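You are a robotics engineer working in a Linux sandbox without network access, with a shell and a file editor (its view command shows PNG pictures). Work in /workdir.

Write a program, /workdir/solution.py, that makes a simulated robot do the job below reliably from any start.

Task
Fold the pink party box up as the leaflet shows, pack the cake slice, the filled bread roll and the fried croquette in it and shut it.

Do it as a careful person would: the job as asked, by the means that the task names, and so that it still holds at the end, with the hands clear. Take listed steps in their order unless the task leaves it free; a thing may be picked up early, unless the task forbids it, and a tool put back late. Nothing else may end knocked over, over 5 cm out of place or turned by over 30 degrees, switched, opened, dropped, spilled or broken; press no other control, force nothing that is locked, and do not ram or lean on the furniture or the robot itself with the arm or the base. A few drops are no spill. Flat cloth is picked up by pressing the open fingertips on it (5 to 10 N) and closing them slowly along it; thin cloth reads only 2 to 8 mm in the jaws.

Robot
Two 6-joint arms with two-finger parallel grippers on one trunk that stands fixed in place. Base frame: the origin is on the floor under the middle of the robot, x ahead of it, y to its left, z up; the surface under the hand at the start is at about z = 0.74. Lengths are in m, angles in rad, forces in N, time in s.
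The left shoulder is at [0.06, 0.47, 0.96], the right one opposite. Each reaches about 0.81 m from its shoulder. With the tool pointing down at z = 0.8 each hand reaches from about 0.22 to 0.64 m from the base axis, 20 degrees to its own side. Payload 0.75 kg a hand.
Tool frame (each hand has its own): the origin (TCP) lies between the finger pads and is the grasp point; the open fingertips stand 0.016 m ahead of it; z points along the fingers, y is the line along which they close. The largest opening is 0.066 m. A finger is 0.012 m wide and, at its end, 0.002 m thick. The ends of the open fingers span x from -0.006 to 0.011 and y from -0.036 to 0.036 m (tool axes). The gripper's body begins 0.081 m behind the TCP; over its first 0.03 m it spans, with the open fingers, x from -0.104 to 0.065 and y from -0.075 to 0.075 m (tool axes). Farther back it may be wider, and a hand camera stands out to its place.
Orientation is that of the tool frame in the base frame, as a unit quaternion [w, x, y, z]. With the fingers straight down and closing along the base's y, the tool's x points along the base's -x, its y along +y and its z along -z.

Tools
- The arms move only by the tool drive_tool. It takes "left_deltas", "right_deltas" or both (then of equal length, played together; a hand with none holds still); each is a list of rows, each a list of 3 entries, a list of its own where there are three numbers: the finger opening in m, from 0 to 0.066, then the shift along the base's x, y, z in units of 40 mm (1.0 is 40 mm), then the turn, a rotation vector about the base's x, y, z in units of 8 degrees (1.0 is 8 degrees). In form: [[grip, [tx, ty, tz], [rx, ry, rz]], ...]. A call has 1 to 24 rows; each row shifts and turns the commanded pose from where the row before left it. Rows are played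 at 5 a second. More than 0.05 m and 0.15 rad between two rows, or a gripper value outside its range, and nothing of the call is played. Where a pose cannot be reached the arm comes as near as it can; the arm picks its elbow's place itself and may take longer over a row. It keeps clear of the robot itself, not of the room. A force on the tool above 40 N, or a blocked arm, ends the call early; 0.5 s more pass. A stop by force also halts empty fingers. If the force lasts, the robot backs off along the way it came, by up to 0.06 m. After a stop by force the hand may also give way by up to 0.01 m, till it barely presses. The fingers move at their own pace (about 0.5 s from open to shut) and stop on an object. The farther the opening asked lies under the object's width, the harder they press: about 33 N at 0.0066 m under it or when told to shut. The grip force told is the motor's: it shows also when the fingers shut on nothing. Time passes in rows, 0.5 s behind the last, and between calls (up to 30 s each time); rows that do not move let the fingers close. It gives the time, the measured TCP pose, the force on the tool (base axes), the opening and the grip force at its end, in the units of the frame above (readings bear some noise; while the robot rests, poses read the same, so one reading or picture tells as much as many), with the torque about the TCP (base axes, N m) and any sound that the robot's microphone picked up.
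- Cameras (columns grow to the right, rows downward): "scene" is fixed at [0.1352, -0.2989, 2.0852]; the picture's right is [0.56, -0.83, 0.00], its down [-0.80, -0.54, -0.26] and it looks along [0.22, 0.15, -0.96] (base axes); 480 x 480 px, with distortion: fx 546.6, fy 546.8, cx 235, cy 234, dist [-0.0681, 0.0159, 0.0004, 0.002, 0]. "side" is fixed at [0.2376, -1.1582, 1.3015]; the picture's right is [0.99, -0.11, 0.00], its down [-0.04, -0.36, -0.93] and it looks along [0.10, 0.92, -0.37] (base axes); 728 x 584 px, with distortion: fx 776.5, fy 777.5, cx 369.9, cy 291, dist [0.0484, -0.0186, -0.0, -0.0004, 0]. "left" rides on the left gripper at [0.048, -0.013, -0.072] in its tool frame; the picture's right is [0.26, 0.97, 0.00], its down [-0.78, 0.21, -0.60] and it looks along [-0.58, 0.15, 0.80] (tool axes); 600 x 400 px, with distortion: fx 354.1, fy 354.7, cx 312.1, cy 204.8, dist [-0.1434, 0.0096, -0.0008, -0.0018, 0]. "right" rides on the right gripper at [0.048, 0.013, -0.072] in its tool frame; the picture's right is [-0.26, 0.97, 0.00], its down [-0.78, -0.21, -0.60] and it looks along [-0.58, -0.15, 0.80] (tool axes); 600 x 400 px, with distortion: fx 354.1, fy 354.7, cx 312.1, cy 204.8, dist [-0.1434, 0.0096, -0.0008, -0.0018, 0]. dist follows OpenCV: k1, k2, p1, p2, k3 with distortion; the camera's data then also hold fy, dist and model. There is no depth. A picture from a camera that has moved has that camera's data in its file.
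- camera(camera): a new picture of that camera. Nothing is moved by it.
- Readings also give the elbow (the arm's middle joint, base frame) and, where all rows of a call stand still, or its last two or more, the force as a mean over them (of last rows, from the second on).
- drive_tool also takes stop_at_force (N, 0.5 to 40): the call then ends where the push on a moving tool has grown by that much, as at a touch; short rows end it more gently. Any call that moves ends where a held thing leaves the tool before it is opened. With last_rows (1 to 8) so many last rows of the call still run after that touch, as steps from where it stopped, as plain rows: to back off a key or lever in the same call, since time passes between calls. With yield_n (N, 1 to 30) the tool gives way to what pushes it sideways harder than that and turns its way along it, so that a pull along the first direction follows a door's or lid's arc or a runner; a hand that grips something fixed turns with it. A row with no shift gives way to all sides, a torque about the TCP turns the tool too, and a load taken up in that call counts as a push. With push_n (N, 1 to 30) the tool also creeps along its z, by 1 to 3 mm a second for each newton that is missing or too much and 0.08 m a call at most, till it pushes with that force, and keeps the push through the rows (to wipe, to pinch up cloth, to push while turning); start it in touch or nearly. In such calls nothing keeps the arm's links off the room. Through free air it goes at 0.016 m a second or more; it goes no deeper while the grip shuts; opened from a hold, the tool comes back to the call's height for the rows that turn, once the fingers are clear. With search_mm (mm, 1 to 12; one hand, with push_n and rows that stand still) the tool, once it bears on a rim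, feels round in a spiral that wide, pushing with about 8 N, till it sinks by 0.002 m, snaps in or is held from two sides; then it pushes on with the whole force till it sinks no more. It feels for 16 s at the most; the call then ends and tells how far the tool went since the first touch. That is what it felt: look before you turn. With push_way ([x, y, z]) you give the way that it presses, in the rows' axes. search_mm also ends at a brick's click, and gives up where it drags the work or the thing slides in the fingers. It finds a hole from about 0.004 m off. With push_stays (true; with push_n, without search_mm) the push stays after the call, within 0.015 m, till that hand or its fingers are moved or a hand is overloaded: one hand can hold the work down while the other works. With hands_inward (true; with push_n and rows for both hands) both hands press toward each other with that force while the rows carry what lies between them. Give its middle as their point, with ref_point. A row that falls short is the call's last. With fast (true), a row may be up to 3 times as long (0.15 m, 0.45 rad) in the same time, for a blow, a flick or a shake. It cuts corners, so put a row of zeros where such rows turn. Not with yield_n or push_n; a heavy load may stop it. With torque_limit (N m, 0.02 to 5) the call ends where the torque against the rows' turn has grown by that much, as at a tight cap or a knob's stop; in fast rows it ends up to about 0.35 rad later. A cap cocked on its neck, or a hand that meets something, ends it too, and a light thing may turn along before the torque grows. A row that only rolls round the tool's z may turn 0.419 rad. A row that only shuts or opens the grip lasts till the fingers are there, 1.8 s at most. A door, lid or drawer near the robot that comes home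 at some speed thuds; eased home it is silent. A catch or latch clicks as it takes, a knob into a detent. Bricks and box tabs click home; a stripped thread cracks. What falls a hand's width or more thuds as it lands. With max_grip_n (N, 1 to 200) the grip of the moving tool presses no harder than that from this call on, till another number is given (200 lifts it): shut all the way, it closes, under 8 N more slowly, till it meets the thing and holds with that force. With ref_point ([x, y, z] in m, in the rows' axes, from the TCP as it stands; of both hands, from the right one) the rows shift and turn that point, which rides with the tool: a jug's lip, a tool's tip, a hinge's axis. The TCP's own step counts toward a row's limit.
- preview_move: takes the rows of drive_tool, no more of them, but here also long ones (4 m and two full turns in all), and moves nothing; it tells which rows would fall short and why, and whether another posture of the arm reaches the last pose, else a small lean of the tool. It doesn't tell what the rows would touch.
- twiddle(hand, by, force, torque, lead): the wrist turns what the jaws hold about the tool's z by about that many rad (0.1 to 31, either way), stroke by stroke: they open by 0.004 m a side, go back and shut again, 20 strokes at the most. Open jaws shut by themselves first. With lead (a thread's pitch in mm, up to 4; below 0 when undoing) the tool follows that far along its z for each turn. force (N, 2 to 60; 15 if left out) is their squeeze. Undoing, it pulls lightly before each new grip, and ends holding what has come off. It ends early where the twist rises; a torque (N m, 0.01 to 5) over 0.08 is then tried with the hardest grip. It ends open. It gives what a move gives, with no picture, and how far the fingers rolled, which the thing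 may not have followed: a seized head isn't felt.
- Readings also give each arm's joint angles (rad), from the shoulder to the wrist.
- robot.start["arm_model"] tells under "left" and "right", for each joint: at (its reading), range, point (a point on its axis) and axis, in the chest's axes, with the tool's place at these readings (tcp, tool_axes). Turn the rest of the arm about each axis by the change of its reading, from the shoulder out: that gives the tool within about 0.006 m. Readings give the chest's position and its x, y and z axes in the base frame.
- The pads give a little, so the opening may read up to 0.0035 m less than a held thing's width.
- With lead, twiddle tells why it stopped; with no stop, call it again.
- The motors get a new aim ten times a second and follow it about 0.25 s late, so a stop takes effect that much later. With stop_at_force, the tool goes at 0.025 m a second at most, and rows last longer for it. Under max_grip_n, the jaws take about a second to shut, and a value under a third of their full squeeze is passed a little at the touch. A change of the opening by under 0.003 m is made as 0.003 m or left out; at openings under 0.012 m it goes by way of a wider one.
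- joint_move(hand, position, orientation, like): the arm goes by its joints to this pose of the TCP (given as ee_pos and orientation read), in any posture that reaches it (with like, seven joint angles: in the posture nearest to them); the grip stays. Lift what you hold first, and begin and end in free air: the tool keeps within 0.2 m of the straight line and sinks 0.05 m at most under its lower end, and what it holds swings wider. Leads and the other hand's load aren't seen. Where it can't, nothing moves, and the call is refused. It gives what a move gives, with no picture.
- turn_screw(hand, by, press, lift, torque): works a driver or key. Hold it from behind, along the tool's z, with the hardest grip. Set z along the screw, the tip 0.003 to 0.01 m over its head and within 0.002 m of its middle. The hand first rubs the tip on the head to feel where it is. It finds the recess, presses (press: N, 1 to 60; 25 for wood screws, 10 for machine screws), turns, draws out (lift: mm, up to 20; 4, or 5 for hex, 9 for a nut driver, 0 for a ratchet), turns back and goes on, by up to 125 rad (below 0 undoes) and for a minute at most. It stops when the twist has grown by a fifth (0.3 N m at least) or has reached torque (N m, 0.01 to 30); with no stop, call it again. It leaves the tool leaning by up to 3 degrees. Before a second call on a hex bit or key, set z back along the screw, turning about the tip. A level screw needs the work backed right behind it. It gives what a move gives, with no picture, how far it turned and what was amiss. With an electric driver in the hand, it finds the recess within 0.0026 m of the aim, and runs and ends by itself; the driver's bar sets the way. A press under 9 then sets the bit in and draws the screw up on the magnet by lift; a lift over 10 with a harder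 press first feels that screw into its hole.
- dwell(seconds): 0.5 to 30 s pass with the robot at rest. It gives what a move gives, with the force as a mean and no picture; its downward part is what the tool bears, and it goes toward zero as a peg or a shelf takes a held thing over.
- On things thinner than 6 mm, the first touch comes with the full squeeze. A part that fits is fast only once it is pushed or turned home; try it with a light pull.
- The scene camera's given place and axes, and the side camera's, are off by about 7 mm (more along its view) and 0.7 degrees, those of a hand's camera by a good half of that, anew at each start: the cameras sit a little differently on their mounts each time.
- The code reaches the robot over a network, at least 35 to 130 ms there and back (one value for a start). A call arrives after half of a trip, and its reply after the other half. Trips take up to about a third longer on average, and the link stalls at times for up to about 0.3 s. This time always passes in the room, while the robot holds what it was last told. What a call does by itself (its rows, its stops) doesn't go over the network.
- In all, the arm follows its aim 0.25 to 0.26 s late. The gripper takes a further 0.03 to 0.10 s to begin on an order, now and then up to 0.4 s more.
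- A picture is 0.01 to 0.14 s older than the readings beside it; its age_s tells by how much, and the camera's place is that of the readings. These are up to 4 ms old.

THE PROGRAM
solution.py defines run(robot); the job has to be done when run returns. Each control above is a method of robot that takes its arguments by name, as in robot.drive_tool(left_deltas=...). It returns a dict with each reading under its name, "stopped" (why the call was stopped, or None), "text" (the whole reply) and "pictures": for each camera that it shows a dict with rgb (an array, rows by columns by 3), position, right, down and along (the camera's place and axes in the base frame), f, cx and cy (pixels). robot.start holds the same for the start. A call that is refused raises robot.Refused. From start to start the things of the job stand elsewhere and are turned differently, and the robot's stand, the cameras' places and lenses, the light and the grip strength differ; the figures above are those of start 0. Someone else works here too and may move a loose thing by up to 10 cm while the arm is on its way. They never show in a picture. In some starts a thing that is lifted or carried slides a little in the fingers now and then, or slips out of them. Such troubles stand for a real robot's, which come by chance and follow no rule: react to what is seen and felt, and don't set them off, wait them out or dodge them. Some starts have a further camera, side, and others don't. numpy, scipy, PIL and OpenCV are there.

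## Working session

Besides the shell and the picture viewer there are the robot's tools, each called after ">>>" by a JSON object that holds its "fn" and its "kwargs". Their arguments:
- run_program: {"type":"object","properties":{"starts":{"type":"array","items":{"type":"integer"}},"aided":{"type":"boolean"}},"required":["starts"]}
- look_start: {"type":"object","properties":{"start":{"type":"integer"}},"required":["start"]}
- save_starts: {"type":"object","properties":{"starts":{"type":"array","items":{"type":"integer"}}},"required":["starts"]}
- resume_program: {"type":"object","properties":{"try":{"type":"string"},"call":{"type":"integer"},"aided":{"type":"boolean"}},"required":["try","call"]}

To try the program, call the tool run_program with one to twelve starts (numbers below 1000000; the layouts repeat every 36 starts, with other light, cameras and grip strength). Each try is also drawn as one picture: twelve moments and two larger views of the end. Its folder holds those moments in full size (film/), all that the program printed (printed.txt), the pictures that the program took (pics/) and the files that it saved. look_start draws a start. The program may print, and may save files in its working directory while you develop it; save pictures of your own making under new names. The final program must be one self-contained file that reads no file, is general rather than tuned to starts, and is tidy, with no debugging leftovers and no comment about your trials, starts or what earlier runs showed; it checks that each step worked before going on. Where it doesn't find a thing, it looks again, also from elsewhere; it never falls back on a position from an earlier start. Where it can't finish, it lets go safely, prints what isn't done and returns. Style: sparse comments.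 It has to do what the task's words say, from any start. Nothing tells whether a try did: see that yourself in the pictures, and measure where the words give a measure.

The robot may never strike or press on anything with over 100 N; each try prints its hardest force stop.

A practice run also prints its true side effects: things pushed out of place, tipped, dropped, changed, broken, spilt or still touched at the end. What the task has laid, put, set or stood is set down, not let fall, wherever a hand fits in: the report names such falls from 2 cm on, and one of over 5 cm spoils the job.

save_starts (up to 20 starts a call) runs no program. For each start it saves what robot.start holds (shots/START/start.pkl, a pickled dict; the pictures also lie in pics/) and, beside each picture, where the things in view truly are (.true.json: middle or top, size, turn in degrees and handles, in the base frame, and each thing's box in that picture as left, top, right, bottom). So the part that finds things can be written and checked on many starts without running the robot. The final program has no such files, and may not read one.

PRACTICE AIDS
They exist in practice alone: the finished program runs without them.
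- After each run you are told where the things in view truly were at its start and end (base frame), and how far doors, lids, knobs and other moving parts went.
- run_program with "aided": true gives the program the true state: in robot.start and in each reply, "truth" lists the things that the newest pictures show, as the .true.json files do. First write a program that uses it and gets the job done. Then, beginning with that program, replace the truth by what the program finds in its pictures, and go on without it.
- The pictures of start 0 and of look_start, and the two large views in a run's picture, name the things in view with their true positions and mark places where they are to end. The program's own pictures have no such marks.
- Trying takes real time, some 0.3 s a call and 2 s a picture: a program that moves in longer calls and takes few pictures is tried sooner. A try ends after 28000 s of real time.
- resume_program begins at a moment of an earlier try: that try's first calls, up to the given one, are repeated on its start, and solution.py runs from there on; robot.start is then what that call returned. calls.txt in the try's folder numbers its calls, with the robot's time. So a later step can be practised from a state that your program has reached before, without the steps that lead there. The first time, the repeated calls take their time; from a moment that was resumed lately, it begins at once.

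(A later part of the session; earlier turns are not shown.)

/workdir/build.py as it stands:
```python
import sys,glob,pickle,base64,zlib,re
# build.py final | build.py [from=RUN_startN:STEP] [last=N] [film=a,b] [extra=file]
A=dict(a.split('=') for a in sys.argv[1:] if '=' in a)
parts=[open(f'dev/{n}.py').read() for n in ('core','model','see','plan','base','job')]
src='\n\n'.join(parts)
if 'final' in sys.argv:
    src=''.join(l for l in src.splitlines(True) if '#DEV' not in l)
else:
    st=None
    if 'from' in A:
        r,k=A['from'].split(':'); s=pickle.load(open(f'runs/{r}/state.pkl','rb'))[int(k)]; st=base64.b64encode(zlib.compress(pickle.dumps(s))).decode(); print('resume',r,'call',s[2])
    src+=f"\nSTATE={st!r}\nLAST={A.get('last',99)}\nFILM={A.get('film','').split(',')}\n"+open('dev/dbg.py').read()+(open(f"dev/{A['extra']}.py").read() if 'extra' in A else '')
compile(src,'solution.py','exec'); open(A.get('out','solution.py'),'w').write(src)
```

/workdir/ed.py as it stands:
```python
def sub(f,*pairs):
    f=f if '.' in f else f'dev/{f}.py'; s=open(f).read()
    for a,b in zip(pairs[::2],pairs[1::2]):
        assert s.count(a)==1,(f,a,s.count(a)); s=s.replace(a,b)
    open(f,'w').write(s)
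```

```bash
cd /workdir && python3 - <<'E'
from ed import sub
sub('base',"(120, 30, 8), (0, 58, 24)]","(120, 30, 8), (0, 58, 42)]")
E
python3 build.py last=2 && grep -n "58, 42" solution.py
```

```text
1194:                'croquette': [(90, 24, 0), (60, 30, 8), (120, 30, 8), (0, 58, 42)],
```

>>> {"fn": "run_program", "kwargs": {"starts": [6,114,150,186], "aided": true}}

```text
start 6: the program ran to its end; ended at 175 s after 75 calls; force stops 0; side effects: none; picture: runs/129_start6/film.png
truly, at the start (base frame, m): pink party box middle [0.425, 0.331, 0.741], turned -1.0 degrees; cake slice middle [0.605, -0.09, 0.754], turned -89.0 degrees; pink party box inside top [0.425, 0.332, 0.743], turned -1.0 degrees; filled bread roll middle [0.52, 0.044, 0.754], turned 4.0 degrees; fried croquette middle [0.521, -0.044, 0.75], turned 136.0 degrees; pink party box left side middle [0.314, 0.333, 0.741], turned to -0.0 degrees (shut 90.0, open 0.0); pink party box back wall middle [0.427, 0.426, 0.741], turned to -0.0 degrees (shut 90.0, open 0.0); pink party box front wall middle [0.423, 0.235, 0.741], turned to -0.0 degrees (shut 90.0, open 0.0); pink party box left back ear middle [0.316, 0.426, 0.741], turned to 0.0 degrees (shut 90.0, open 0.0); pink party box right side middle [0.536, 0.329, 0.741], turned to -0.0 degrees (shut 90.0, open 0.0); pink party box left front ear middle [0.313, 0.24, 0.741], turned to -0.0 degrees (shut 90.0, open 0.0); pink party box wall top middle [0.422, 0.203, 0.741], turned to -0.0 degrees (shut 90.0, open 0.0); pink party box right back ear middle [0.537, 0.421, 0.741], turned to 0.0 degrees (shut 90.0, open 0.0); pink party box right front ear middle [0.534, 0.236, 0.741], turned to -0.0 degrees (shut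 90.0, open 0.0); pink party box inner wall middle [0.422, 0.171, 0.741], turned to -0.0 degrees (shut 90.0, open 0.0); pink party box lid middle [0.429, 0.517, 0.741], turned to -0.0 degrees (shut 90.0, open 0.0)
truly, at the end (base frame, m): pink party box middle [0.425, 0.331, 0.741], turned -1.0 degrees; cake slice middle [0.502, -0.274, 0.754], turned 179.0 degrees; pink party box inside top [0.425, 0.332, 0.743], turned -1.0 degrees; filled bread roll middle [0.309, -0.279, 0.754], turned 124.0 degrees; fried croquette middle [0.406, -0.277, 0.75], turned 30.0 degrees; pink party box left lid wing middle [0.33, 0.522, 0.741], turned to 0.0 degrees (shut 90.0, open 0.0); pink party box lid flap middle [0.43, 0.603, 0.741], turned to -0.0 degrees (shut 90.0, open 0.0); pink party box lid middle [0.429, 0.517, 0.741], turned to -0.0 degrees (shut 90.0, open 0.0); pink party box left back ear middle [0.316, 0.426, 0.741], turned to 0.0 degrees (shut 90.0, open 0.0); pink party box back wall middle [0.427, 0.426, 0.741], turned to -0.0 degrees (shut 90.0, open 0.0); pink party box right lid wing middle [0.527, 0.518, 0.741], turned to 0.0 degrees (shut 90.0, open 0.0); pink party box left side middle [0.314, 0.333, 0.741], turned to -0.0 degrees (shut 90.0, open 0.0); pink party box right back ear middle [0.537, 0.421, 0.741], turned to 0.0 degrees (shut 90.0, open 0.0); pink party box right side middle [0.536, 0.329, 0.741], turned to -0.0 degrees (shut 90.0, open 0.0)
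truly, parts that move: pink party box left side turns from 90 (shut) to 0 (open) degrees: -0 at the start, -0 to -0 on the way, -0 at the end; pink party box back wall turns from 90 (shut) to 0 (open) degrees: -0 at the start, -0 to -0 on the way, -0 at the end; pink party box front wall turns from 90 (shut) to 0 (open) degrees: -0 at the start, -0 to -0 on the way, -0 at the end; pink party box left back ear turns from 90 (shut) to 0 (open) degrees: 0 at the start, 0 to 0 on the way, 0 at the end; pink party box right side turns from 90 (shut) to 0 (open) degrees: -0 at the start, -0 to -0 on the way, -0 at the end; pink party box left front ear turns from 90 (shut) to 0 (open) degrees: -0 at the start, -0 to -0 on the way, -0 at the end; pink party box wall top turns from 90 (shut) to 0 (open) degrees: -0 at the start, -0 to -0 on the way, -0 at the end; pink party box right back ear turns from 90 (shut) to 0 (open) degrees: 0 at the start, 0 to 0 on the way, 0 at the end
1 DONE at call 75 cpu 6

start 114: the program ran to its end; ended at 173 s after 74 calls; force stops 0; side effects: none; picture: runs/129_start114/film.png
truly, at the start (base frame, m): pink party box middle [0.425, 0.331, 0.741], turned -1.0 degrees; cake slice middle [0.605, -0.09, 0.754], turned -89.0 degrees; pink party box inside top [0.425, 0.332, 0.743], turned -1.0 degrees; filled bread roll middle [0.52, 0.044, 0.754], turned 4.0 degrees; fried croquette middle [0.521, -0.044, 0.75], turned 136.0 degrees; pink party box left front ear middle [0.313, 0.24, 0.741], turned to -0.0 degrees (shut 90.0, open 0.0); pink party box left side middle [0.314, 0.333, 0.741], turned to -0.0 degrees (shut 90.0, open 0.0); pink party box front wall middle [0.423, 0.235, 0.741], turned to -0.0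 degrees (shut 90.0, open 0.0); pink party box wall top middle [0.422, 0.202, 0.741], turned to -0.0 degrees (shut 90.0, open 0.0); pink party box inner wall middle [0.422, 0.17, 0.741], turned to -0.0 degrees (shut 90.0, open 0.0); pink party box left back ear middle [0.316, 0.425, 0.741], turned to 0.0 degrees (shut 90.0, open 0.0); pink party box back wall middle [0.427, 0.426, 0.741], turned to -0.0 degrees (shut 90.0, open 0.0); pink party box right front ear middle [0.534, 0.236, 0.741], turned to -0.0 degrees (shut 90.0, open 0.0); pink party box right side middle [0.536, 0.328, 0.741], turned to -0.0 degrees (shut 90.0, open 0.0); pink party box right back ear middle [0.537, 0.421, 0.741], turned to 0.0 degrees (shut 90.0, open 0.0); pink party box left lid wing middle [0.33, 0.522, 0.741], turned to 0.0 degrees (shut 90.0, open 0.0)
truly, at the end (base frame, m): pink party box middle [0.425, 0.331, 0.741], turned -1.0 degrees; cake slice middle [0.501, -0.271, 0.754], turned 180.0 degrees; pink party box inside top [0.425, 0.332, 0.743], turned -1.0 degrees; filled bread roll middle [0.331, -0.272, 0.754], turned 123.0 degrees; fried croquette middle [0.412, -0.269, 0.75], turned 32.0 degrees; pink party box left lid wing middle [0.33, 0.522, 0.741], turned to 0.0 degrees (shut 90.0, open 0.0); pink party box lid flap middle [0.43, 0.603, 0.741], turned to -0.0 degrees (shut 90.0, open 0.0); pink party box lid middle [0.429, 0.517, 0.741], turned to -0.0 degrees (shut 90.0, open 0.0); pink party box left back ear middle [0.316, 0.425, 0.741], turned to 0.0 degrees (shut 90.0, open 0.0); pink party box back wall middle [0.427, 0.426, 0.741], turned to -0.0 degrees (shut 90.0, open 0.0); pink party box right lid wing middle [0.527, 0.518, 0.741], turned to 0.0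 degrees (shut 90.0, open 0.0); pink party box left side middle [0.314, 0.333, 0.741], turned to -0.0 degrees (shut 90.0, open 0.0); pink party box right back ear middle [0.537, 0.421, 0.741], turned to 0.0 degrees (shut 90.0, open 0.0); pink party box right side middle [0.536, 0.328, 0.741], turned to -0.0 degrees (shut 90.0, open 0.0)
truly, parts that move: pink party box left front ear turns from 90 (shut) to 0 (open) degrees: -0 at the start, -0 to -0 on the way, -0 at the end; pink party box left side turns from 90 (shut) to 0 (open) degrees: -0 at the start, -0 to -0 on the way, -0 at the end; pink party box front wall turns from 90 (shut) to 0 (open) degrees: -0 at the start, -0 to -0 on the way, -0 at the end; pink party box wall top turns from 90 (shut) to 0 (open) degrees: -0 at the start, -0 to -0 on the way, -0 at the end; pink party box inner wall turns from 90 (shut) to 0 (open) degrees: -0 at the start, -0 to -0 on the way, -0 at the end; pink party box left back ear turns from 90 (shut) to 0 (open) degrees: 0 at the start, 0 to 0 on the way, 0 at the end; pink party box back wall turns from 90 (shut) to 0 (open) degrees: -0 at the start, -0 to -0 on the way, -0 at the end; pink party box right front ear turns from 90 (shut) to 0 (open) degrees: -0 at the start, -0 to -0 on the way, -0 at the end
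1 DONE at call 74 cpu 6

start 150: the program ran to its end; ended at 177 s after 77 calls; force stops 0; side effects: none; picture: runs/129_start150/film.png
truly, at the start (base frame, m): pink party box middle [0.425, 0.331, 0.741], turned -1.0 degrees; cake slice middle [0.605, -0.09, 0.754], turned -89.0 degrees; pink party box inside top [0.425, 0.332, 0.743], turned -1.0 degrees; filled bread roll middle [0.52, 0.044, 0.754], turned 4.0 degrees; fried croquette middle [0.521, -0.044, 0.75], turned 136.0 degrees; pink party box left front ear middle [0.313, 0.24, 0.741], turned to -0.0 degrees (shut 90.0, open 0.0); pink party box wall top middle [0.422, 0.202, 0.741], turned to -0.0 degrees (shut 90.0, open 0.0); pink party box front wall middle [0.423, 0.235, 0.741], turned to -0.0 degrees (shut 90.0, open 0.0); pink party box inner wall middle [0.422, 0.17, 0.741], turned to -0.0 degrees (shut 90.0, open 0.0); pink party box left side middle [0.314, 0.333, 0.741], turned to -0.0 degrees (shut 90.0, open 0.0); pink party box right front ear middle [0.534, 0.236, 0.741], turned to -0.0 degrees (shut 90.0, open 0.0); pink party box right side middle [0.536, 0.328, 0.741], turned to -0.0 degrees (shut 90.0, open 0.0); pink party box left back ear middle [0.316, 0.425, 0.741], turned to 0.0 degrees (shut 90.0, open 0.0); pink party box back wall middle [0.427, 0.426, 0.741], turned to -0.0 degrees (shut 90.0, open 0.0); pink party box right back ear middle [0.537, 0.421, 0.741], turned to 0.0 degrees (shut 90.0, open 0.0); pink party box left lid wing middle [0.33, 0.522, 0.741], turned to 0.0 degrees (shut 90.0, open 0.0)
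truly, at the end (base frame, m): pink party box middle [0.425, 0.331, 0.741], turned -1.0 degrees; cake slice middle [0.503, -0.268, 0.754], turned -74.0 degrees; pink party box inside top [0.425, 0.332, 0.743], turned -1.0 degrees; filled bread roll middle [0.306, -0.275, 0.754], turned 127.0 degrees; fried croquette middle [0.398, -0.285, 0.75], turned 164.0 degrees; pink party box left lid wing middle [0.33, 0.522, 0.741], turned to 0.0 degrees (shut 90.0, open 0.0); pink party box lid flap middle [0.43, 0.603, 0.741], turned to -0.0 degrees (shut 90.0, open 0.0); pink party box lid middle [0.429, 0.517, 0.741], turned to -0.0 degrees (shut 90.0, open 0.0); pink party box left back ear middle [0.316, 0.425, 0.741], turned to 0.0 degrees (shut 90.0, open 0.0); pink party box back wall middle [0.427, 0.426, 0.741], turned to -0.0 degrees (shut 90.0, open 0.0); pink party box right lid wing middle [0.527, 0.518, 0.741], turned to 0.0 degrees (shut 90.0, open 0.0); pink party box left side middle [0.314, 0.333, 0.741], turned to -0.0 degrees (shut 90.0, open 0.0); pink party box right back ear middle [0.537, 0.421, 0.741], turned to 0.0 degrees (shut 90.0, open 0.0); pink party box right side middle [0.536, 0.328, 0.741], turned to -0.0 degrees (shut 90.0, open 0.0)
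truly, parts that move: pink party box left front ear turns from 90 (shut) to 0 (open) degrees: -0 at the start, -0 to -0 on the way, -0 at the end; pink party box wall top turns from 90 (shut) to 0 (open) degrees: -0 at the start, -0 to -0 on the way, -0 at the end; pink party box front wall turns from 90 (shut) to 0 (open) degrees: -0 at the start, -0 to -0 on the way, -0 at the end; pink party box inner wall turns from 90 (shut) to 0 (open) degrees: -0 at the start, -0 to -0 on the way, -0 at the end; pink party box left side turns from 90 (shut) to 0 (open) degrees: -0 at the start, -0 to -0 on the way, -0 at the end; pink party box right front ear turns from 90 (shut) to 0 (open) degrees: -0 at the start, -0 to -0 on the way, -0 at the end; pink party box right side turns from 90 (shut) to 0 (open) degrees: -0 at the start, -0 to -0 on the way, -0 at the end; pink party box left back ear turns from 90 (shut) to 0 (open) degrees: 0 at the start, 0 to 0 on the way, 0 at the end
1 DONE at call 77 cpu 6

start 186: the program ran to its end; ended at 183 s after 78 calls; force stops 0; side effects: none; picture: runs/129_start186/film.png
truly, at the start (base frame, m): pink party box middle [0.425, 0.331, 0.741], turned -1.0 degrees; cake slice middle [0.605, -0.09, 0.754], turned -89.0 degrees; pink party box inside top [0.425, 0.332, 0.743], turned -1.0 degrees; filled bread roll middle [0.52, 0.044, 0.754], turned 4.0 degrees; fried croquette middle [0.521, -0.044, 0.75], turned 136.0 degrees; pink party box left front ear middle [0.313, 0.24, 0.741], turned to -0.0 degrees (shut 90.0, open 0.0); pink party box left side middle [0.314, 0.333, 0.741], turned to -0.0 degrees (shut 90.0, open 0.0); pink party box front wall middle [0.423, 0.235, 0.741], turned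 to -0.0 degrees (shut 90.0, open 0.0); pink party box wall top middle [0.422, 0.202, 0.741], turned to -0.0 degrees (shut 90.0, open 0.0); pink party box inner wall middle [0.422, 0.17, 0.741], turned to -0.0 degrees (shut 90.0, open 0.0); pink party box left back ear middle [0.316, 0.425, 0.741], turned to 0.0 degrees (shut 90.0, open 0.0); pink party box back wall middle [0.427, 0.426, 0.741], turned to -0.0 degrees (shut 90.0, open 0.0); pink party box right front ear middle [0.534, 0.236, 0.741], turned to -0.0 degrees (shut 90.0, open 0.0); pink party box right side middle [0.536, 0.328, 0.741], turned to -0.0 degrees (shut 90.0, open 0.0); pink party box right back ear middle [0.537, 0.421, 0.741], turned to 0.0 degrees (shut 90.0, open 0.0); pink party box left lid wing middle [0.33, 0.522, 0.741], turned to 0.0 degrees (shut 90.0, open 0.0)
truly, at the end (base frame, m): pink party box middle [0.425, 0.331, 0.741], turned -1.0 degrees; cake slice middle [0.503, -0.282, 0.754], turned 179.0 degrees; pink party box inside top [0.425, 0.332, 0.743], turned -1.0 degrees; filled bread roll middle [0.307, -0.276, 0.754], turned 123.0 degrees; fried croquette middle [0.406, -0.286, 0.75], turned 166.0 degrees; pink party box left lid wing middle [0.33, 0.522, 0.741], turned to 0.0 degrees (shut 90.0, open 0.0); pink party box lid flap middle [0.43, 0.603, 0.741], turned to -0.0 degrees (shut 90.0, open 0.0); pink party box lid middle [0.429, 0.517, 0.741], turned to -0.0 degrees (shut 90.0, open 0.0); pink party box left back ear middle [0.316, 0.425, 0.741], turned to 0.0 degrees (shut 90.0, open 0.0); pink party box back wall middle [0.427, 0.426, 0.741], turned to -0.0 degrees (shut 90.0, open 0.0); pink party box right lid wing middle [0.527, 0.518, 0.741], turned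 to 0.0 degrees (shut 90.0, open 0.0); pink party box left side middle [0.314, 0.333, 0.741], turned to -0.0 degrees (shut 90.0, open 0.0); pink party box right back ear middle [0.537, 0.421, 0.741], turned to 0.0 degrees (shut 90.0, open 0.0); pink party box right side middle [0.536, 0.328, 0.741], turned to -0.0 degrees (shut 90.0, open 0.0)
truly, parts that move: pink party box left front ear turns from 90 (shut) to 0 (open) degrees: -0 at the start, -0 to -0 on the way, -0 at the end; pink party box left side turns from 90 (shut) to 0 (open) degrees: -0 at the start, -0 to -0 on the way, -0 at the end; pink party box front wall turns from 90 (shut) to 0 (open) degrees: -0 at the start, -0 to -0 on the way, -0 at the end; pink party box wall top turns from 90 (shut) to 0 (open) degrees: -0 at the start, -0 to -0 on the way, -0 at the end; pink party box inner wall turns from 90 (shut) to 0 (open) degrees: -0 at the start, -0 to -0 on the way, -0 at the end; pink party box left back ear turns from 90 (shut) to 0 (open) degrees: 0 at the start, 0 to 0 on the way, 0 at the end; pink party box back wall turns from 90 (shut) to 0 (open) degrees: -0 at the start, -0 to -0 on the way, -0 at the end; pink party box right front ear turns from 90 (shut) to 0 (open) degrees: -0 at the start, -0 to -0 on the way, -0 at the end
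1 DONE at call 78 cpu 6
```

```bash
cd /workdir && for r in runs/129_*; do echo == $r; sed -n '/^grasp croq/,/^carried croq/p' $r/log.txt | cut -c1-130; done
```

```text
== runs/129_start114
grasp croq [526. -46.] err [ 5.2 -2.4] -0 t0
carry [ 400. -280.] m=5 r:5(j7) c=14 z=[ 0.5 -0.1] b=[-0.8  0.2] 0
  #50 carry r:e=[3 0 6] F=[ -8 -10   1] g=66 |
close croq [524. -47.] err [ 3.2 -2.6] 0 t0 shift [-2.1 -0.2] z [ 0.5 -0.1]
  #52 carry r:e=[2 1 2] F=[ -8 -10   3] g=66 |
  #53 carry r:e=[2 1 1] F=[ -9 -10   3] g=66 |
  #54 shut r:e=[3 2 1] F=[-2 -2  1] g=23 |
  #55 carry r:e=[ 1 -1 -7] F=[ 8  4 -4] g=23 |
  #56 carry r:e=[0 0 0] F=[-3 -2  2] g=23 |
  #57 carry r:e=[1 1 2] F=[-6 -4  2] g=23 |
  #58 open r:e=[1 1 0] F=[-7 -5  2] g=50 |
  #59 carry r:e=[-1  1  1] F=[10  4 -1] g=66 |
carried croq [ 410. -272.] err [-1.6 -3.2] -0 t0 in box axes [   1.2 -600.6]
== runs/129_start150
grasp croq [523. -38.] err [2.  5.9] 1 t0
carry [ 400. -280.] m=4 r:4(j7) c=16 z=[ 0.6 -0.1] b=[-0.7  0.2] 0
  #51 carry r:e=[1 2 4] F=[1 2 2] g=66 |
close croq [522. -37.] err [0.7 7.3] 0 t0 shift [-1.3  1.4] z [ 0.6 -0.1]
  #53 carry r:e=[2 0 1] F=[ -8 -10   3] g=66 |
  #54 carry r:e=[3 0 2] F=[ -8 -10   2] g=66 |
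  #55 shut r:e=[5 1 2] F=[0 0 3] g=22 |
  #56 carry r:e=[ 1  1 -1] F=[ 3  4 -5] g=22 |
  #57 carry r:e=[ 0  0 -1] F=[0 1 2] g=22 |
  #58 carry r:e=[0 0 0] F=[-3 -3  4] g=22 |
  #59 open r:e=[1 1 0] F=[-1 -2  3] g=49 |
  #60 carry r:e=[-2  0 -1] F=[-1  0 -5] g=66 |
carried croq [ 396. -275.] err [-2.2  9.9] 2 t0 in box axes [ -21.7 -608.9]
== runs/129_start186
grasp croq [517. -32.] err [-4.3 12.1] 1 t0
carry [ 400. -280.] m=4 r:4(j7) c=16 z=[ 0.6 -0.1] b=[-0.7  0.2] 0
  #53 carry r:e=[0 2 3] F=[ -5 -10   2] g=66 |
close croq [515. -31.] err [-6.  13.1] 0 t0 shift [-1.8  1. ] z [ 0.6 -0.1]
  #55 carry r:e=[ 3 -1  2] F=[ -7 -10   3] g=66 |
  #56 carry r:e=[ 4 -1  2] F=[-6 -9  2] g=66 |
  #57 shut r:e=[5 0 2] F=[-4 -6  2] g=23 |
  #58 carry r:e=[ 1  0 -1] F=[ 2  4 -4] g=23 |
  #59 carry r:e=[ 1 -1 -1] F=[-3 -3  4] g=23 |
  #60 carry r:e=[-1  1  0] F=[-3 -4  4] g=23 |
  #61 open r:e=[0 2 0] F=[-1 -3  4] g=50 |
  #62 carry r:e=[-1  0  0] F=[-1  0 -4] g=66 |
carried croq [ 398. -272.] err [-7.7 14.3] 2 t0 in box axes [ -18.  -603.5]
== runs/129_start6
grasp croq [522. -42.] err [0.7 2.3] 0 t0
carry [ 400. -280.] m=5 r:5(j7) c=14 z=[ 0.5 -0.1] b=[-0.8  0.2] 0
  #51 carry r:e=[3 0 3] F=[-7 -9  2] g=66 |
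close croq [522. -42.] err [1.2 1.8] 0 t0 shift [ 0.5 -0.5] z [ 0.5 -0.1]
  #53 carry r:e=[1 1 2] F=[ -8 -10   3] g=66 |
  #54 carry r:e=[1 2 3] F=[ -8 -11   3] g=66 |
  #55 shut r:e=[2 2 2] F=[-8 -9  2] g=23 |
  #56 carry r:e=[-1  0 -4] F=[ 8  4 -4] g=23 |
  #57 carry r:e=[0 1 1] F=[-8 -4  3] g=23 |
  #58 carry r:e=[0 0 1] F=[-7 -4  3] g=23 |
  #59 open r:e=[1 1 0] F=[-3 -2  2] g=50 |
  #60 carry r:e=[ 0 -1 -1] F=[10  5 -2] g=66 |
carried croq [ 405. -277.] err [-1.  -0.3] 0 t0 in box axes [  -6.3 -605.1]
```

```bash
cd /workdir && python3 build.py final && grep -c DEV solution.py; awk 'length>128' solution.py | wc -l; diff solution.py old/final_128.py; cp solution.py old/final_130.py && mkdir -p old/dev_130 && cp dev/{core,model,see,plan,base,job}.py old/dev_130/
```

```text
0
0
1176c1176
<                 'croquette': [(90, 24, 0), (60, 30, 8), (120, 30, 8), (0, 58, 42)],
---
>                 'croquette': [(90, 24, 0), (60, 30, 8), (120, 30, 8), (0, 58, 24)],
```

>>> {"fn": "run_program", "kwargs": {"starts": [192,193,194,195,196,197,198,199,200,201,202,203]}}

```text
start 192: the program ran to its end; ended at 1150 s after 509 calls; force stops 0; side effects: none; picture: runs/130_start192/film.png
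truly, at the start (base frame, m): pink party box middle [0.329, 0.137, 0.741], turned -19.0 degrees; cake slice middle [0.303, -0.178, 0.754], turned 148.0 degrees; pink party box inside top [0.33, 0.138, 0.743], turned -19.0 degrees; filled bread roll middle [0.547, -0.056, 0.754], turned -67.0 degrees; fried croquette middle [0.478, -0.228, 0.75], turned 40.0 degrees; pink party box front wall middle [0.298, 0.046, 0.741], turned to -0.0 degrees (shut 90.0, open 0.0); pink party box right side middle [0.434, 0.101, 0.741], turned to -0.0 degrees (shut 90.0, open 0.0); pink party box wall top middle [0.288, 0.015, 0.741], turned to -0.0 degrees (shut 90.0, open 0.0); pink party box right front ear middle [0.404, 0.013, 0.741], turned to -0.0 degrees (shut 90.0, open 0.0); pink party box inner wall middle [0.278, -0.015, 0.741], turned to -0.0 degrees (shut 90.0, open 0.0); pink party box back wall middle [0.36, 0.227, 0.741], turned to -0.0 degrees (shut 90.0, open 0.0); pink party box left side middle [0.225, 0.172, 0.741], turned to -0.0 degrees (shut 90.0, open 0.0); pink party box left front ear middle [0.195, 0.085, 0.741], turned to -0.0 degrees (shut 90.0, open 0.0); pink party box right back ear middle [0.464, 0.189, 0.741], turned to 0.0 degrees (shut 90.0, open 0.0); pink party box left back ear middle [0.255, 0.26, 0.741], turned to 0.0 degrees (shut 90.0, open 0.0); pink party box lid middle [0.389, 0.313, 0.741], turned to -0.0 degrees (shut 90.0, open 0.0)
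truly, at the end (base frame, m): pink party box middle [0.392, 0.008, 0.741], turned 0.0 degrees; cake slice middle [0.416, -0.001, 0.757], turned 180.0 degrees; pink party box inside top [0.392, 0.01, 0.743], turned 0.0 degrees; filled bread roll middle [0.348, 0.007, 0.757], turned 49.0 degrees; fried croquette middle [0.393, 0.045, 0.753], turned 0.0 degrees; pink party box wall top middle [0.392, -0.055, 0.8], turned to 89.8 degrees (shut 90.0, open 0.0); pink party box left front ear middle [0.34, -0.055, 0.77], turned to 89.6 degrees (shut 90.0, open 0.0); pink party box front wall middle [0.392, -0.059, 0.771], turned to 89.5 degrees (shut 90.0, open 0.0); pink party box inner wall middle [0.392, -0.052, 0.771], turned to 89.5 degrees (shut 90.0, open 0.0); pink party box lid flap middle [0.392, -0.047, 0.768], turned to 84.7 degrees (shut 90.0, open 0.0); pink party box left side middle [0.311, 0.008, 0.771], turned to 90.4 degrees (shut 90.0, open 0.0); pink party box left lid wing middle [0.316, 0.013, 0.775], turned to 91.1 degrees (shut 90.0, open 0.0); pink party box lid middle [0.392, 0.015, 0.796], turned to 95.0 degrees (shut 90.0, open 0.0); pink party box right front ear middle [0.444, -0.055, 0.77], turned to 89.6 degrees (shut 90.0, open 0.0); pink party box left back ear middle [0.34, 0.071, 0.77], turned to 89.8 degrees (shut 90.0, open 0.0); pink party box back wall middle [0.392, 0.076, 0.771], turned to 88.0 degrees (shut 90.0, open 0.0)
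truly, parts that move: pink party box front wall turns from 90 (shut) to 0 (open) degrees: -0 at the start, -0 to 90.5 on the way, 89.5 at the end; pink party box right side turns from 90 (shut) to 0 (open) degrees: -0 at the start, -0 to 161 on the way, 90.8 at the end; pink party box wall top turns from 90 (shut) to 0 (open) degrees: -0 at the start, -0 to 97 on the way, 89.8 at the end; pink party box right front ear turns from 90 (shut) to 0 (open) degrees: -0 at the start, -78.1 to 154.3 on the way, 89.6 at the end; pink party box inner wall turns from 90 (shut) to 0 (open) degrees: -0 at the start, -0 to 109.7 on the way, 89.5 at the end; pink party box back wall turns from 90 (shut) to 0 (open) degrees: -0 at the start, -0.4 to 90.5 on the way, 88 at the end; pink party box left side turns from 90 (shut) to 0 (open) degrees: -0 at the start, -0 to 161 on the way, 90.4 at the end; pink party box left front ear turns from 90 (shut) to 0 (open) degrees: -0 at the start, -78 to 158.2 on the way, 89.6 at the end

start 193: the program ran to its end; ended at 1130 s after 492 calls; force stops 0; side effects: none; picture: runs/130_start193/film.png
truly, at the start (base frame, m): pink party box middle [0.298, 0.002, 0.741], turned -8.0 degrees; cake slice middle [0.498, -0.076, 0.754], turned 99.0 degrees; pink party box inside top [0.298, 0.004, 0.743], turned -8.0 degrees; filled bread roll middle [0.272, -0.263, 0.754], turned 39.0 degrees; fried croquette middle [0.346, -0.31, 0.75], turned 86.0 degrees; pink party box back wall middle [0.312, 0.097, 0.741], turned to -0.0 degrees (shut 90.0, open 0.0); pink party box right back ear middle [0.421, 0.078, 0.741], turned to 0.0 degrees (shut 90.0, open 0.0); pink party box right side middle [0.408, -0.014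, 0.741], turned to -0.0 degrees (shut 90.0, open 0.0); pink party box lid middle [0.325, 0.187, 0.741], turned to -0.0 degrees (shut 90.0, open 0.0); pink party box right lid wing middle [0.423, 0.176, 0.741], turned to 0.0 degrees (shut 90.0, open 0.0); pink party box left back ear middle [0.202, 0.11, 0.741], turned to 0.0 degrees (shut 90.0, open 0.0); pink party box left side middle [0.189, 0.018, 0.741], turned to -0.0 degrees (shut 90.0, open 0.0); pink party box front wall middle [0.285, -0.093, 0.741], turned to -0.0 degrees (shut 90.0, open 0.0); pink party box right front ear middle [0.394, -0.105, 0.741], turned to -0.0 degrees (shut 90.0, open 0.0); pink party box left lid wing middle [0.228, 0.204, 0.741], turned to 0.0 degrees (shut 90.0, open 0.0); pink party box wall top middle [0.28, -0.125, 0.741], turned to -0.0 degrees (shut 90.0, open 0.0)
truly, at the end (base frame, m): pink party box middle [0.373, 0.007, 0.741], turned 0.0 degrees; cake slice middle [0.4, -0.003, 0.757], turned 179.0 degrees; pink party box inside top [0.373, 0.008, 0.743], turned 0.0 degrees; filled bread roll middle [0.334, 0.005, 0.757], turned 40.0 degrees; fried croquette middle [0.375, 0.046, 0.753], turned 0.0 degrees; pink party box wall top middle [0.373, -0.057, 0.799], turned to 92.3 degrees (shut 90.0, open 0.0); pink party box left front ear middle [0.321, -0.057, 0.77], turned to 89.6 degrees (shut 90.0, open 0.0); pink party box front wall middle [0.373, -0.06, 0.771], turned to 89.5 degrees (shut 90.0, open 0.0); pink party box inner wall middle [0.373, -0.053, 0.771], turned to 87.0 degrees (shut 90.0, open 0.0); pink party box lid flap middle [0.373, -0.049, 0.768], turned to 84.8 degrees (shut 90.0, open 0.0); pink party box left side middle [0.292, 0.007, 0.771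], turned to 90.0 degrees (shut 90.0, open 0.0); pink party box left lid wing middle [0.297, 0.012, 0.775], turned to 93.1 degrees (shut 90.0, open 0.0); pink party box lid middle [0.373, 0.014, 0.796], turned to 95.0 degrees (shut 90.0, open 0.0); pink party box right front ear middle [0.424, -0.057, 0.77], turned to 89.6 degrees (shut 90.0, open 0.0); pink party box left back ear middle [0.321, 0.07, 0.77], turned to 89.5 degrees (shut 90.0, open 0.0); pink party box back wall middle [0.374, 0.074, 0.771], turned to 88.0 degrees (shut 90.0, open 0.0)
truly, parts that move: pink party box back wall turns from 90 (shut) to 0 (open) degrees: -0 at the start, -0.5 to 90.5 on the way, 88 at the end; pink party box right back ear turns from 90 (shut) to 0 (open) degrees: 0 at the start, -76.9 to 170.7 on the way, 89.5 at the end; pink party box right side turns from 90 (shut) to 0 (open) degrees: -0 at the start, -0 to 160.7 on the way, 90.8 at the end; pink party box lid turns from 90 (shut) to 0 (open) degrees: -0 at the start, -0.5 to 95 on the way, 95 at the end; pink party box right lid wing turns from 90 (shut) to 0 (open) degrees: 0 at the start, 0 to 172 on the way, 100 at the end; pink party box left back ear turns from 90 (shut) to 0 (open) degrees: 0 at the start, -76.8 to 163.6 on the way, 89.5 at the end; pink party box left side turns from 90 (shut) to 0 (open) degrees: -0 at the start, -0 to 160.6 on the way, 90 at the end; pink party box front wall turns from 90 (shut) to 0 (open) degrees: -0 at the start, -0 to 90.5 on the way, 89.5 at the end

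start 194: the program ran to its end; ended at 1161 s after 495 calls; force stops 0; side effects: none; picture: runs/130_start194/film.png
truly, at the start (base frame, m): pink party box middle [0.466, 0.001, 0.741], turned -12.0 degrees; cake slice middle [0.413, -0.314, 0.754], turned -78.0 degrees; pink party box inside top [0.466, 0.002, 0.743], turned -12.0 degrees; filled bread roll middle [0.321, -0.221, 0.754], turned 68.0 degrees; fried croquette middle [0.571, -0.281, 0.75], turned 63.0 degrees; pink party box left side middle [0.358, 0.024, 0.741], turned to -0.0 degrees (shut 90.0, open 0.0); pink party box left back ear middle [0.378, 0.115, 0.741], turned to 0.0 degrees (shut 90.0, open 0.0); pink party box left front ear middle [0.338, -0.066, 0.741], turned to -0.0 degrees (shut 90.0, open 0.0); pink party box back wall middle [0.486, 0.094, 0.741], turned to -0.0 degrees (shut 90.0, open 0.0); pink party box left lid wing middle [0.411, 0.207, 0.741], turned to 0.0 degrees (shut 90.0, open 0.0); pink party box front wall middle [0.445, -0.093, 0.741], turned to -0.0 degrees (shut 90.0, open 0.0); pink party box wall top middle [0.438, -0.125, 0.741], turned to -0.0 degrees (shut 90.0, open 0.0); pink party box lid middle [0.506, 0.182, 0.741], turned to -0.0 degrees (shut 90.0, open 0.0); pink party box inner wall middle [0.431, -0.156, 0.741], turned to -0.0 degrees (shut 90.0, open 0.0); pink party box right side middle [0.574, -0.023, 0.741], turned to -0.0 degrees (shut 90.0, open 0.0); pink party box right back ear middle [0.594, 0.067, 0.741], turned to 0.0 degrees (shut 90.0, open 0.0)
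truly, at the end (base frame, m): pink party box middle [0.389, 0.012, 0.741], turned 0.0 degrees; cake slice middle [0.419, 0.002, 0.757], turned 1.0 degrees; pink party box inside top [0.389, 0.013, 0.743], turned 0.0 degrees; filled bread roll middle [0.35, 0.009, 0.757], turned 68.0 degrees; fried croquette middle [0.392, 0.05, 0.753], turned 1.0 degrees; pink party box wall top middle [0.39, -0.052, 0.799], turned to 91.3 degrees (shut 90.0, open 0.0); pink party box left front ear middle [0.337, -0.052, 0.77], turned to 89.6 degrees (shut 90.0, open 0.0); pink party box front wall middle [0.39, -0.055, 0.771], turned to 89.5 degrees (shut 90.0, open 0.0); pink party box inner wall middle [0.389, -0.048, 0.771], turned to 88.0 degrees (shut 90.0, open 0.0); pink party box lid flap middle [0.389, -0.044, 0.768], turned to 84.8 degrees (shut 90.0, open 0.0); pink party box left side middle [0.308, 0.011, 0.771], turned to 90.1 degrees (shut 90.0, open 0.0); pink party box left lid wing middle [0.312, 0.016, 0.775], turned to 91.3 degrees (shut 90.0, open 0.0); pink party box lid middle [0.389, 0.019, 0.796], turned to 95.0 degrees (shut 90.0, open 0.0); pink party box right front ear middle [0.441, -0.051, 0.77], turned to 89.6 degrees (shut 90.0, open 0.0); pink party box left back ear middle [0.336, 0.075, 0.77], turned to 89.6 degrees (shut 90.0, open 0.0); pink party box back wall middle [0.388, 0.079, 0.771], turned to 88.0 degrees (shut 90.0, open 0.0)
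truly, parts that move: pink party box left side turns from 90 (shut) to 0 (open) degrees: -0 at the start, -0 to 161 on the way, 90.1 at the end; pink party box left back ear turns from 90 (shut) to 0 (open) degrees: 0 at the start, -77.9 to 168.5 on the way, 89.6 at the end; pink party box left front ear turns from 90 (shut) to 0 (open) degrees: -0 at the start, -77.9 to 151.1 on the way, 89.6 at the end; pink party box back wall turns from 90 (shut) to 0 (open) degrees: -0 at the start, -0.4 to 90.6 on the way, 88 at the end; pink party box left lid wing turns from 90 (shut) to 0 (open) degrees: 0 at the start, 0 to 172 on the way, 91.3 at the end; pink party box front wall turns from 90 (shut) to 0 (open) degrees: -0 at the start, -0 to 90.5 on the way, 89.5 at the end; pink party box wall top turns from 90 (shut) to 0 (open) degrees: -0 at the start, -0.1 to 96.8 on the way, 91.3 at the end; pink party box lid turns from 90 (shut) to 0 (open) degrees: -0 at the start, -0.3 to 95.1 on the way, 95 at the end
trying again: the croquette is not where it should be

start 195: the program ran to its end; ended at 1249 s after 535 calls; force stops 0; side effects: none; picture: runs/130_start195/film.png
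truly, at the start (base frame, m): pink party box middle [0.326, 0.035, 0.741], turned 21.0 degrees; cake slice middle [0.519, -0.127, 0.754], turned -100.0 degrees; pink party box inside top [0.325, 0.037, 0.743], turned 21.0 degrees; filled bread roll middle [0.466, -0.207, 0.754], turned 17.0 degrees; fried croquette middle [0.306, -0.233, 0.75], turned -80.0 degrees; pink party box back wall middle [0.292, 0.125, 0.741], turned to -0.0 degrees (shut 90.0, open 0.0); pink party box right side middle [0.429, 0.075, 0.741], turned to -0.0 degrees (shut 90.0, open 0.0); pink party box right back ear middle [0.396, 0.161, 0.741], turned to 0.0 degrees (shut 90.0, open 0.0); pink party box front wall middle [0.36, -0.054, 0.741], turned to -0.0 degrees (shut 90.0, open 0.0); pink party box left side middle [0.223, -0.005, 0.741], turned to -0.0 degrees (shut 90.0, open 0.0); pink party box inner wall middle [0.383, -0.114, 0.741], turned to -0.0 degrees (shut 90.0, open 0.0); pink party box right front ear middle [0.462, -0.012, 0.741], turned to -0.0 degrees (shut 90.0, open 0.0); pink party box left back ear middle [0.19, 0.082, 0.741], turned to 0.0 degrees (shut 90.0, open 0.0); pink party box lid middle [0.259, 0.209, 0.741], turned to -0.0 degrees (shut 90.0, open 0.0); pink party box right lid wing middle [0.35, 0.247, 0.741], turned to 0.0 degrees (shut 90.0, open 0.0); pink party box wall top middle [0.372, -0.085, 0.741], turned to -0.0 degrees (shut 90.0, open 0.0)
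truly, at the end (base frame, m): pink party box middle [0.388, 0.002, 0.741], turned 0.0 degrees; cake slice middle [0.413, -0.008, 0.757], turned 0.0 degrees; pink party box inside top [0.388, 0.004, 0.743], turned 0.0 degrees; filled bread roll middle [0.349, 0.001, 0.757], turned 14.0 degrees; fried croquette middle [0.39, 0.041, 0.753], turned 1.0 degrees; pink party box wall top middle [0.387, -0.061, 0.799], turned to 91.1 degrees (shut 90.0, open 0.0); pink party box left front ear middle [0.336, -0.061, 0.77], turned to 89.6 degrees (shut 90.0, open 0.0); pink party box front wall middle [0.387, -0.065, 0.771], turned to 89.5 degrees (shut 90.0, open 0.0); pink party box inner wall middle [0.387, -0.057, 0.771], turned to 88.2 degrees (shut 90.0, open 0.0); pink party box lid flap middle [0.387, -0.053, 0.768], turned to 84.7 degrees (shut 90.0, open 0.0); pink party box left side middle [0.306, 0.003, 0.771], turned to 90.3 degrees (shut 90.0, open 0.0); pink party box left lid wing middle [0.312, 0.008, 0.775], turned to 92.6 degrees (shut 90.0, open 0.0); pink party box lid middle [0.388, 0.009, 0.796], turned to 95.0 degrees (shut 90.0, open 0.0); pink party box right front ear middle [0.439, -0.061, 0.77], turned to 89.6 degrees (shut 90.0, open 0.0); pink party box left back ear middle [0.336, 0.066, 0.77], turned to 89.5 degrees (shut 90.0, open 0.0); pink party box back wall middle [0.388, 0.07, 0.771], turned to 88.0 degrees (shut 90.0, open 0.0)
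truly, parts that move: pink party box back wall turns from 90 (shut) to 0 (open) degrees: -0 at the start, -0.4 to 90.5 on the way, 88 at the end; pink party box right side turns from 90 (shut) to 0 (open) degrees: -0 at the start, -0 to 160.6 on the way, 90.8 at the end; pink party box right back ear turns from 90 (shut) to 0 (open) degrees: 0 at the start, -76.7 to 170.3 on the way, 89.5 at the end; pink party box front wall turns from 90 (shut) to 0 (open) degrees: -0 at the start, -0 to 90.5 on the way, 89.5 at the end; pink party box left side turns from 90 (shut) to 0 (open) degrees: -0 at the start, -0 to 160.7 on the way, 90.3 at the end; pink party box inner wall turns from 90 (shut) to 0 (open) degrees: -0 at the start, -0 to 109.8 on the way, 88.2 at the end; pink party box right front ear turns from 90 (shut) to 0 (open) degrees: -0 at the start, -76.7 to 156.6 on the way, 89.6 at the end; pink party box left back ear turns from 90 (shut) to 0 (open) degrees: 0 at the start, -77.1 to 164.9 on the way, 89.5 at the end
trying again: the bread roll is not where it should be

start 196: the program ran to its end; ended at 1320 s after 560 calls; force stops 0; side effects: none; picture: runs/130_start196/film.png
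truly, at the start (base frame, m): pink party box middle [0.331, 0.101, 0.741], turned -21.0 degrees; cake slice middle [0.385, -0.242, 0.754], turned 9.0 degrees; pink party box inside top [0.332, 0.103, 0.743], turned -21.0 degrees; filled bread roll middle [0.496, -0.093, 0.754], turned 84.0 degrees; fried croquette middle [0.525, -0.169, 0.75], turned -23.0 degrees; pink party box inner wall middle [0.274, -0.048, 0.741], turned to -0.0 degrees (shut 90.0, open 0.0); pink party box front wall middle [0.297, 0.012, 0.741], turned to -0.0 degrees (shut 90.0, open 0.0); pink party box wall top middle [0.285, -0.019, 0.741], turned to -0.0 degrees (shut 90.0, open 0.0); pink party box left side middle [0.227, 0.141, 0.741], turned to -0.0 degrees (shut 90.0, open 0.0); pink party box left front ear middle [0.195, 0.054, 0.741], turned to -0.0 degrees (shut 90.0, open 0.0); pink party box right front ear middle [0.401, -0.025, 0.741], turned to -0.0 degrees (shut 90.0, open 0.0); pink party box back wall middle [0.365, 0.191, 0.741], turned to -0.0 degrees (shut 90.0, open 0.0); pink party box left back ear middle [0.261, 0.227, 0.741], turned to 0.0 degrees (shut 90.0, open 0.0); pink party box right side middle [0.434, 0.062, 0.741], turned to -0.0 degrees (shut 90.0, open 0.0); pink party box right back ear middle [0.467, 0.149, 0.741], turned to 0.0 degrees (shut 90.0, open 0.0); pink party box lid middle [0.397, 0.275, 0.741], turned to -0.0 degrees (shut 90.0, open 0.0)
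truly, at the end (base frame, m): pink party box middle [0.385, 0.004, 0.741], turned -1.0 degrees; cake slice middle [0.412, -0.003, 0.757], turned -1.0 degrees; pink party box inside top [0.385, 0.005, 0.743], turned -1.0 degrees; filled bread roll middle [0.347, 0.005, 0.757], turned 74.0 degrees; fried croquette middle [0.395, 0.043, 0.753], turned 0.0 degrees; pink party box wall top middle [0.384, -0.06, 0.8], turned to 90.2 degrees (shut 90.0, open 0.0); pink party box left front ear middle [0.332, -0.059, 0.77], turned to 89.6 degrees (shut 90.0, open 0.0); pink party box front wall middle [0.384, -0.063, 0.771], turned to 89.5 degrees (shut 90.0, open 0.0); pink party box inner wall middle [0.384, -0.056, 0.771], turned to 89.1 degrees (shut 90.0, open 0.0); pink party box lid flap middle [0.384, -0.052, 0.768], turned to 84.8 degrees (shut 90.0, open 0.0); pink party box left side middle [0.304, 0.005, 0.771], turned to 90.1 degrees (shut 90.0, open 0.0); pink party box left lid wing middle [0.309, 0.01, 0.775], turned to 92.6 degrees (shut 90.0, open 0.0); pink party box right front ear middle [0.436, -0.061, 0.77], turned to 89.6 degrees (shut 90.0, open 0.0); pink party box lid middle [0.385, 0.011, 0.796], turned to 95.0 degrees (shut 90.0, open 0.0); pink party box left back ear middle [0.335, 0.068, 0.77], turned to 89.6 degrees (shut 90.0, open 0.0); pink party box back wall middle [0.387, 0.071, 0.771], turned to 88.0 degrees (shut 90.0, open 0.0)
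truly, parts that move: pink party box inner wall turns from 90 (shut) to 0 (open) degrees: -0 at the start, -0 to 112.1 on the way, 89.1 at the end; pink party box front wall turns from 90 (shut) to 0 (open) degrees: -0 at the start, -0 to 90.5 on the way, 89.5 at the end; pink party box wall top turns from 90 (shut) to 0 (open) degrees: -0 at the start, -0 to 97.5 on the way, 90.2 at the end; pink party box left side turns from 90 (shut) to 0 (open) degrees: -0 at the start, -0 to 161.1 on the way, 90.1 at the end; pink party box left front ear turns from 90 (shut) to 0 (open) degrees: -0 at the start, -78.4 to 157.1 on the way, 89.6 at the end; pink party box right front ear turns from 90 (shut) to 0 (open) degrees: -0 at the start, -77.2 to 153.9 on the way, 89.6 at the end; pink party box back wall turns from 90 (shut) to 0 (open) degrees: -0 at the start, -0.5 to 90.6 on the way, 88 at the end; pink party box left back ear turns from 90 (shut) to 0 (open) degrees: 0 at the start, -78.3 to 169.5 on the way, 89.6 at the end
trying again: the croquette is not where it should be

start 197: the program ran to its end; ended at 1161 s after 505 calls; force stops 0; side effects: none; picture: runs/130_start197/film.png
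truly, at the start (base frame, m): pink party box middle [0.44, 0.062, 0.741], turned -28.0 degrees; cake slice middle [0.513, -0.279, 0.754], turned -64.0 degrees; pink party box inside top [0.441, 0.064, 0.743], turned -28.0 degrees; filled bread roll middle [0.299, -0.198, 0.754], turned -165.0 degrees; fried croquette middle [0.492, -0.164, 0.75], turned 139.0 degrees; pink party box left side middle [0.342, 0.113, 0.741], turned to -0.0 degrees (shut 90.0, open 0.0); pink party box left front ear middle [0.299, 0.031, 0.741], turned to -0.0 degrees (shut 90.0, open 0.0); pink party box front wall middle [0.395, -0.023, 0.741], turned to -0.0 degrees (shut 90.0, open 0.0); pink party box wall top middle [0.38, -0.052, 0.741], turned to -0.0 degrees (shut 90.0, open 0.0); pink party box left back ear middle [0.385, 0.195, 0.741], turned to 0.0 degrees (shut 90.0, open 0.0); pink party box inner wall middle [0.366, -0.08, 0.741], turned to -0.0 degrees (shut 90.0, open 0.0); pink party box back wall middle [0.484, 0.147, 0.741], turned to -0.0 degrees (shut 90.0, open 0.0); pink party box right side middle [0.538, 0.011, 0.741], turned to -0.0 degrees (shut 90.0, open 0.0); pink party box right front ear middle [0.495, -0.071, 0.741], turned to -0.0 degrees (shut 90.0, open 0.0); pink party box left lid wing middle [0.44, 0.275, 0.741], turned to 0.0 degrees (shut 90.0, open 0.0); pink party box right back ear middle [0.581, 0.093, 0.741], turned to 0.0 degrees (shut 90.0, open 0.0)
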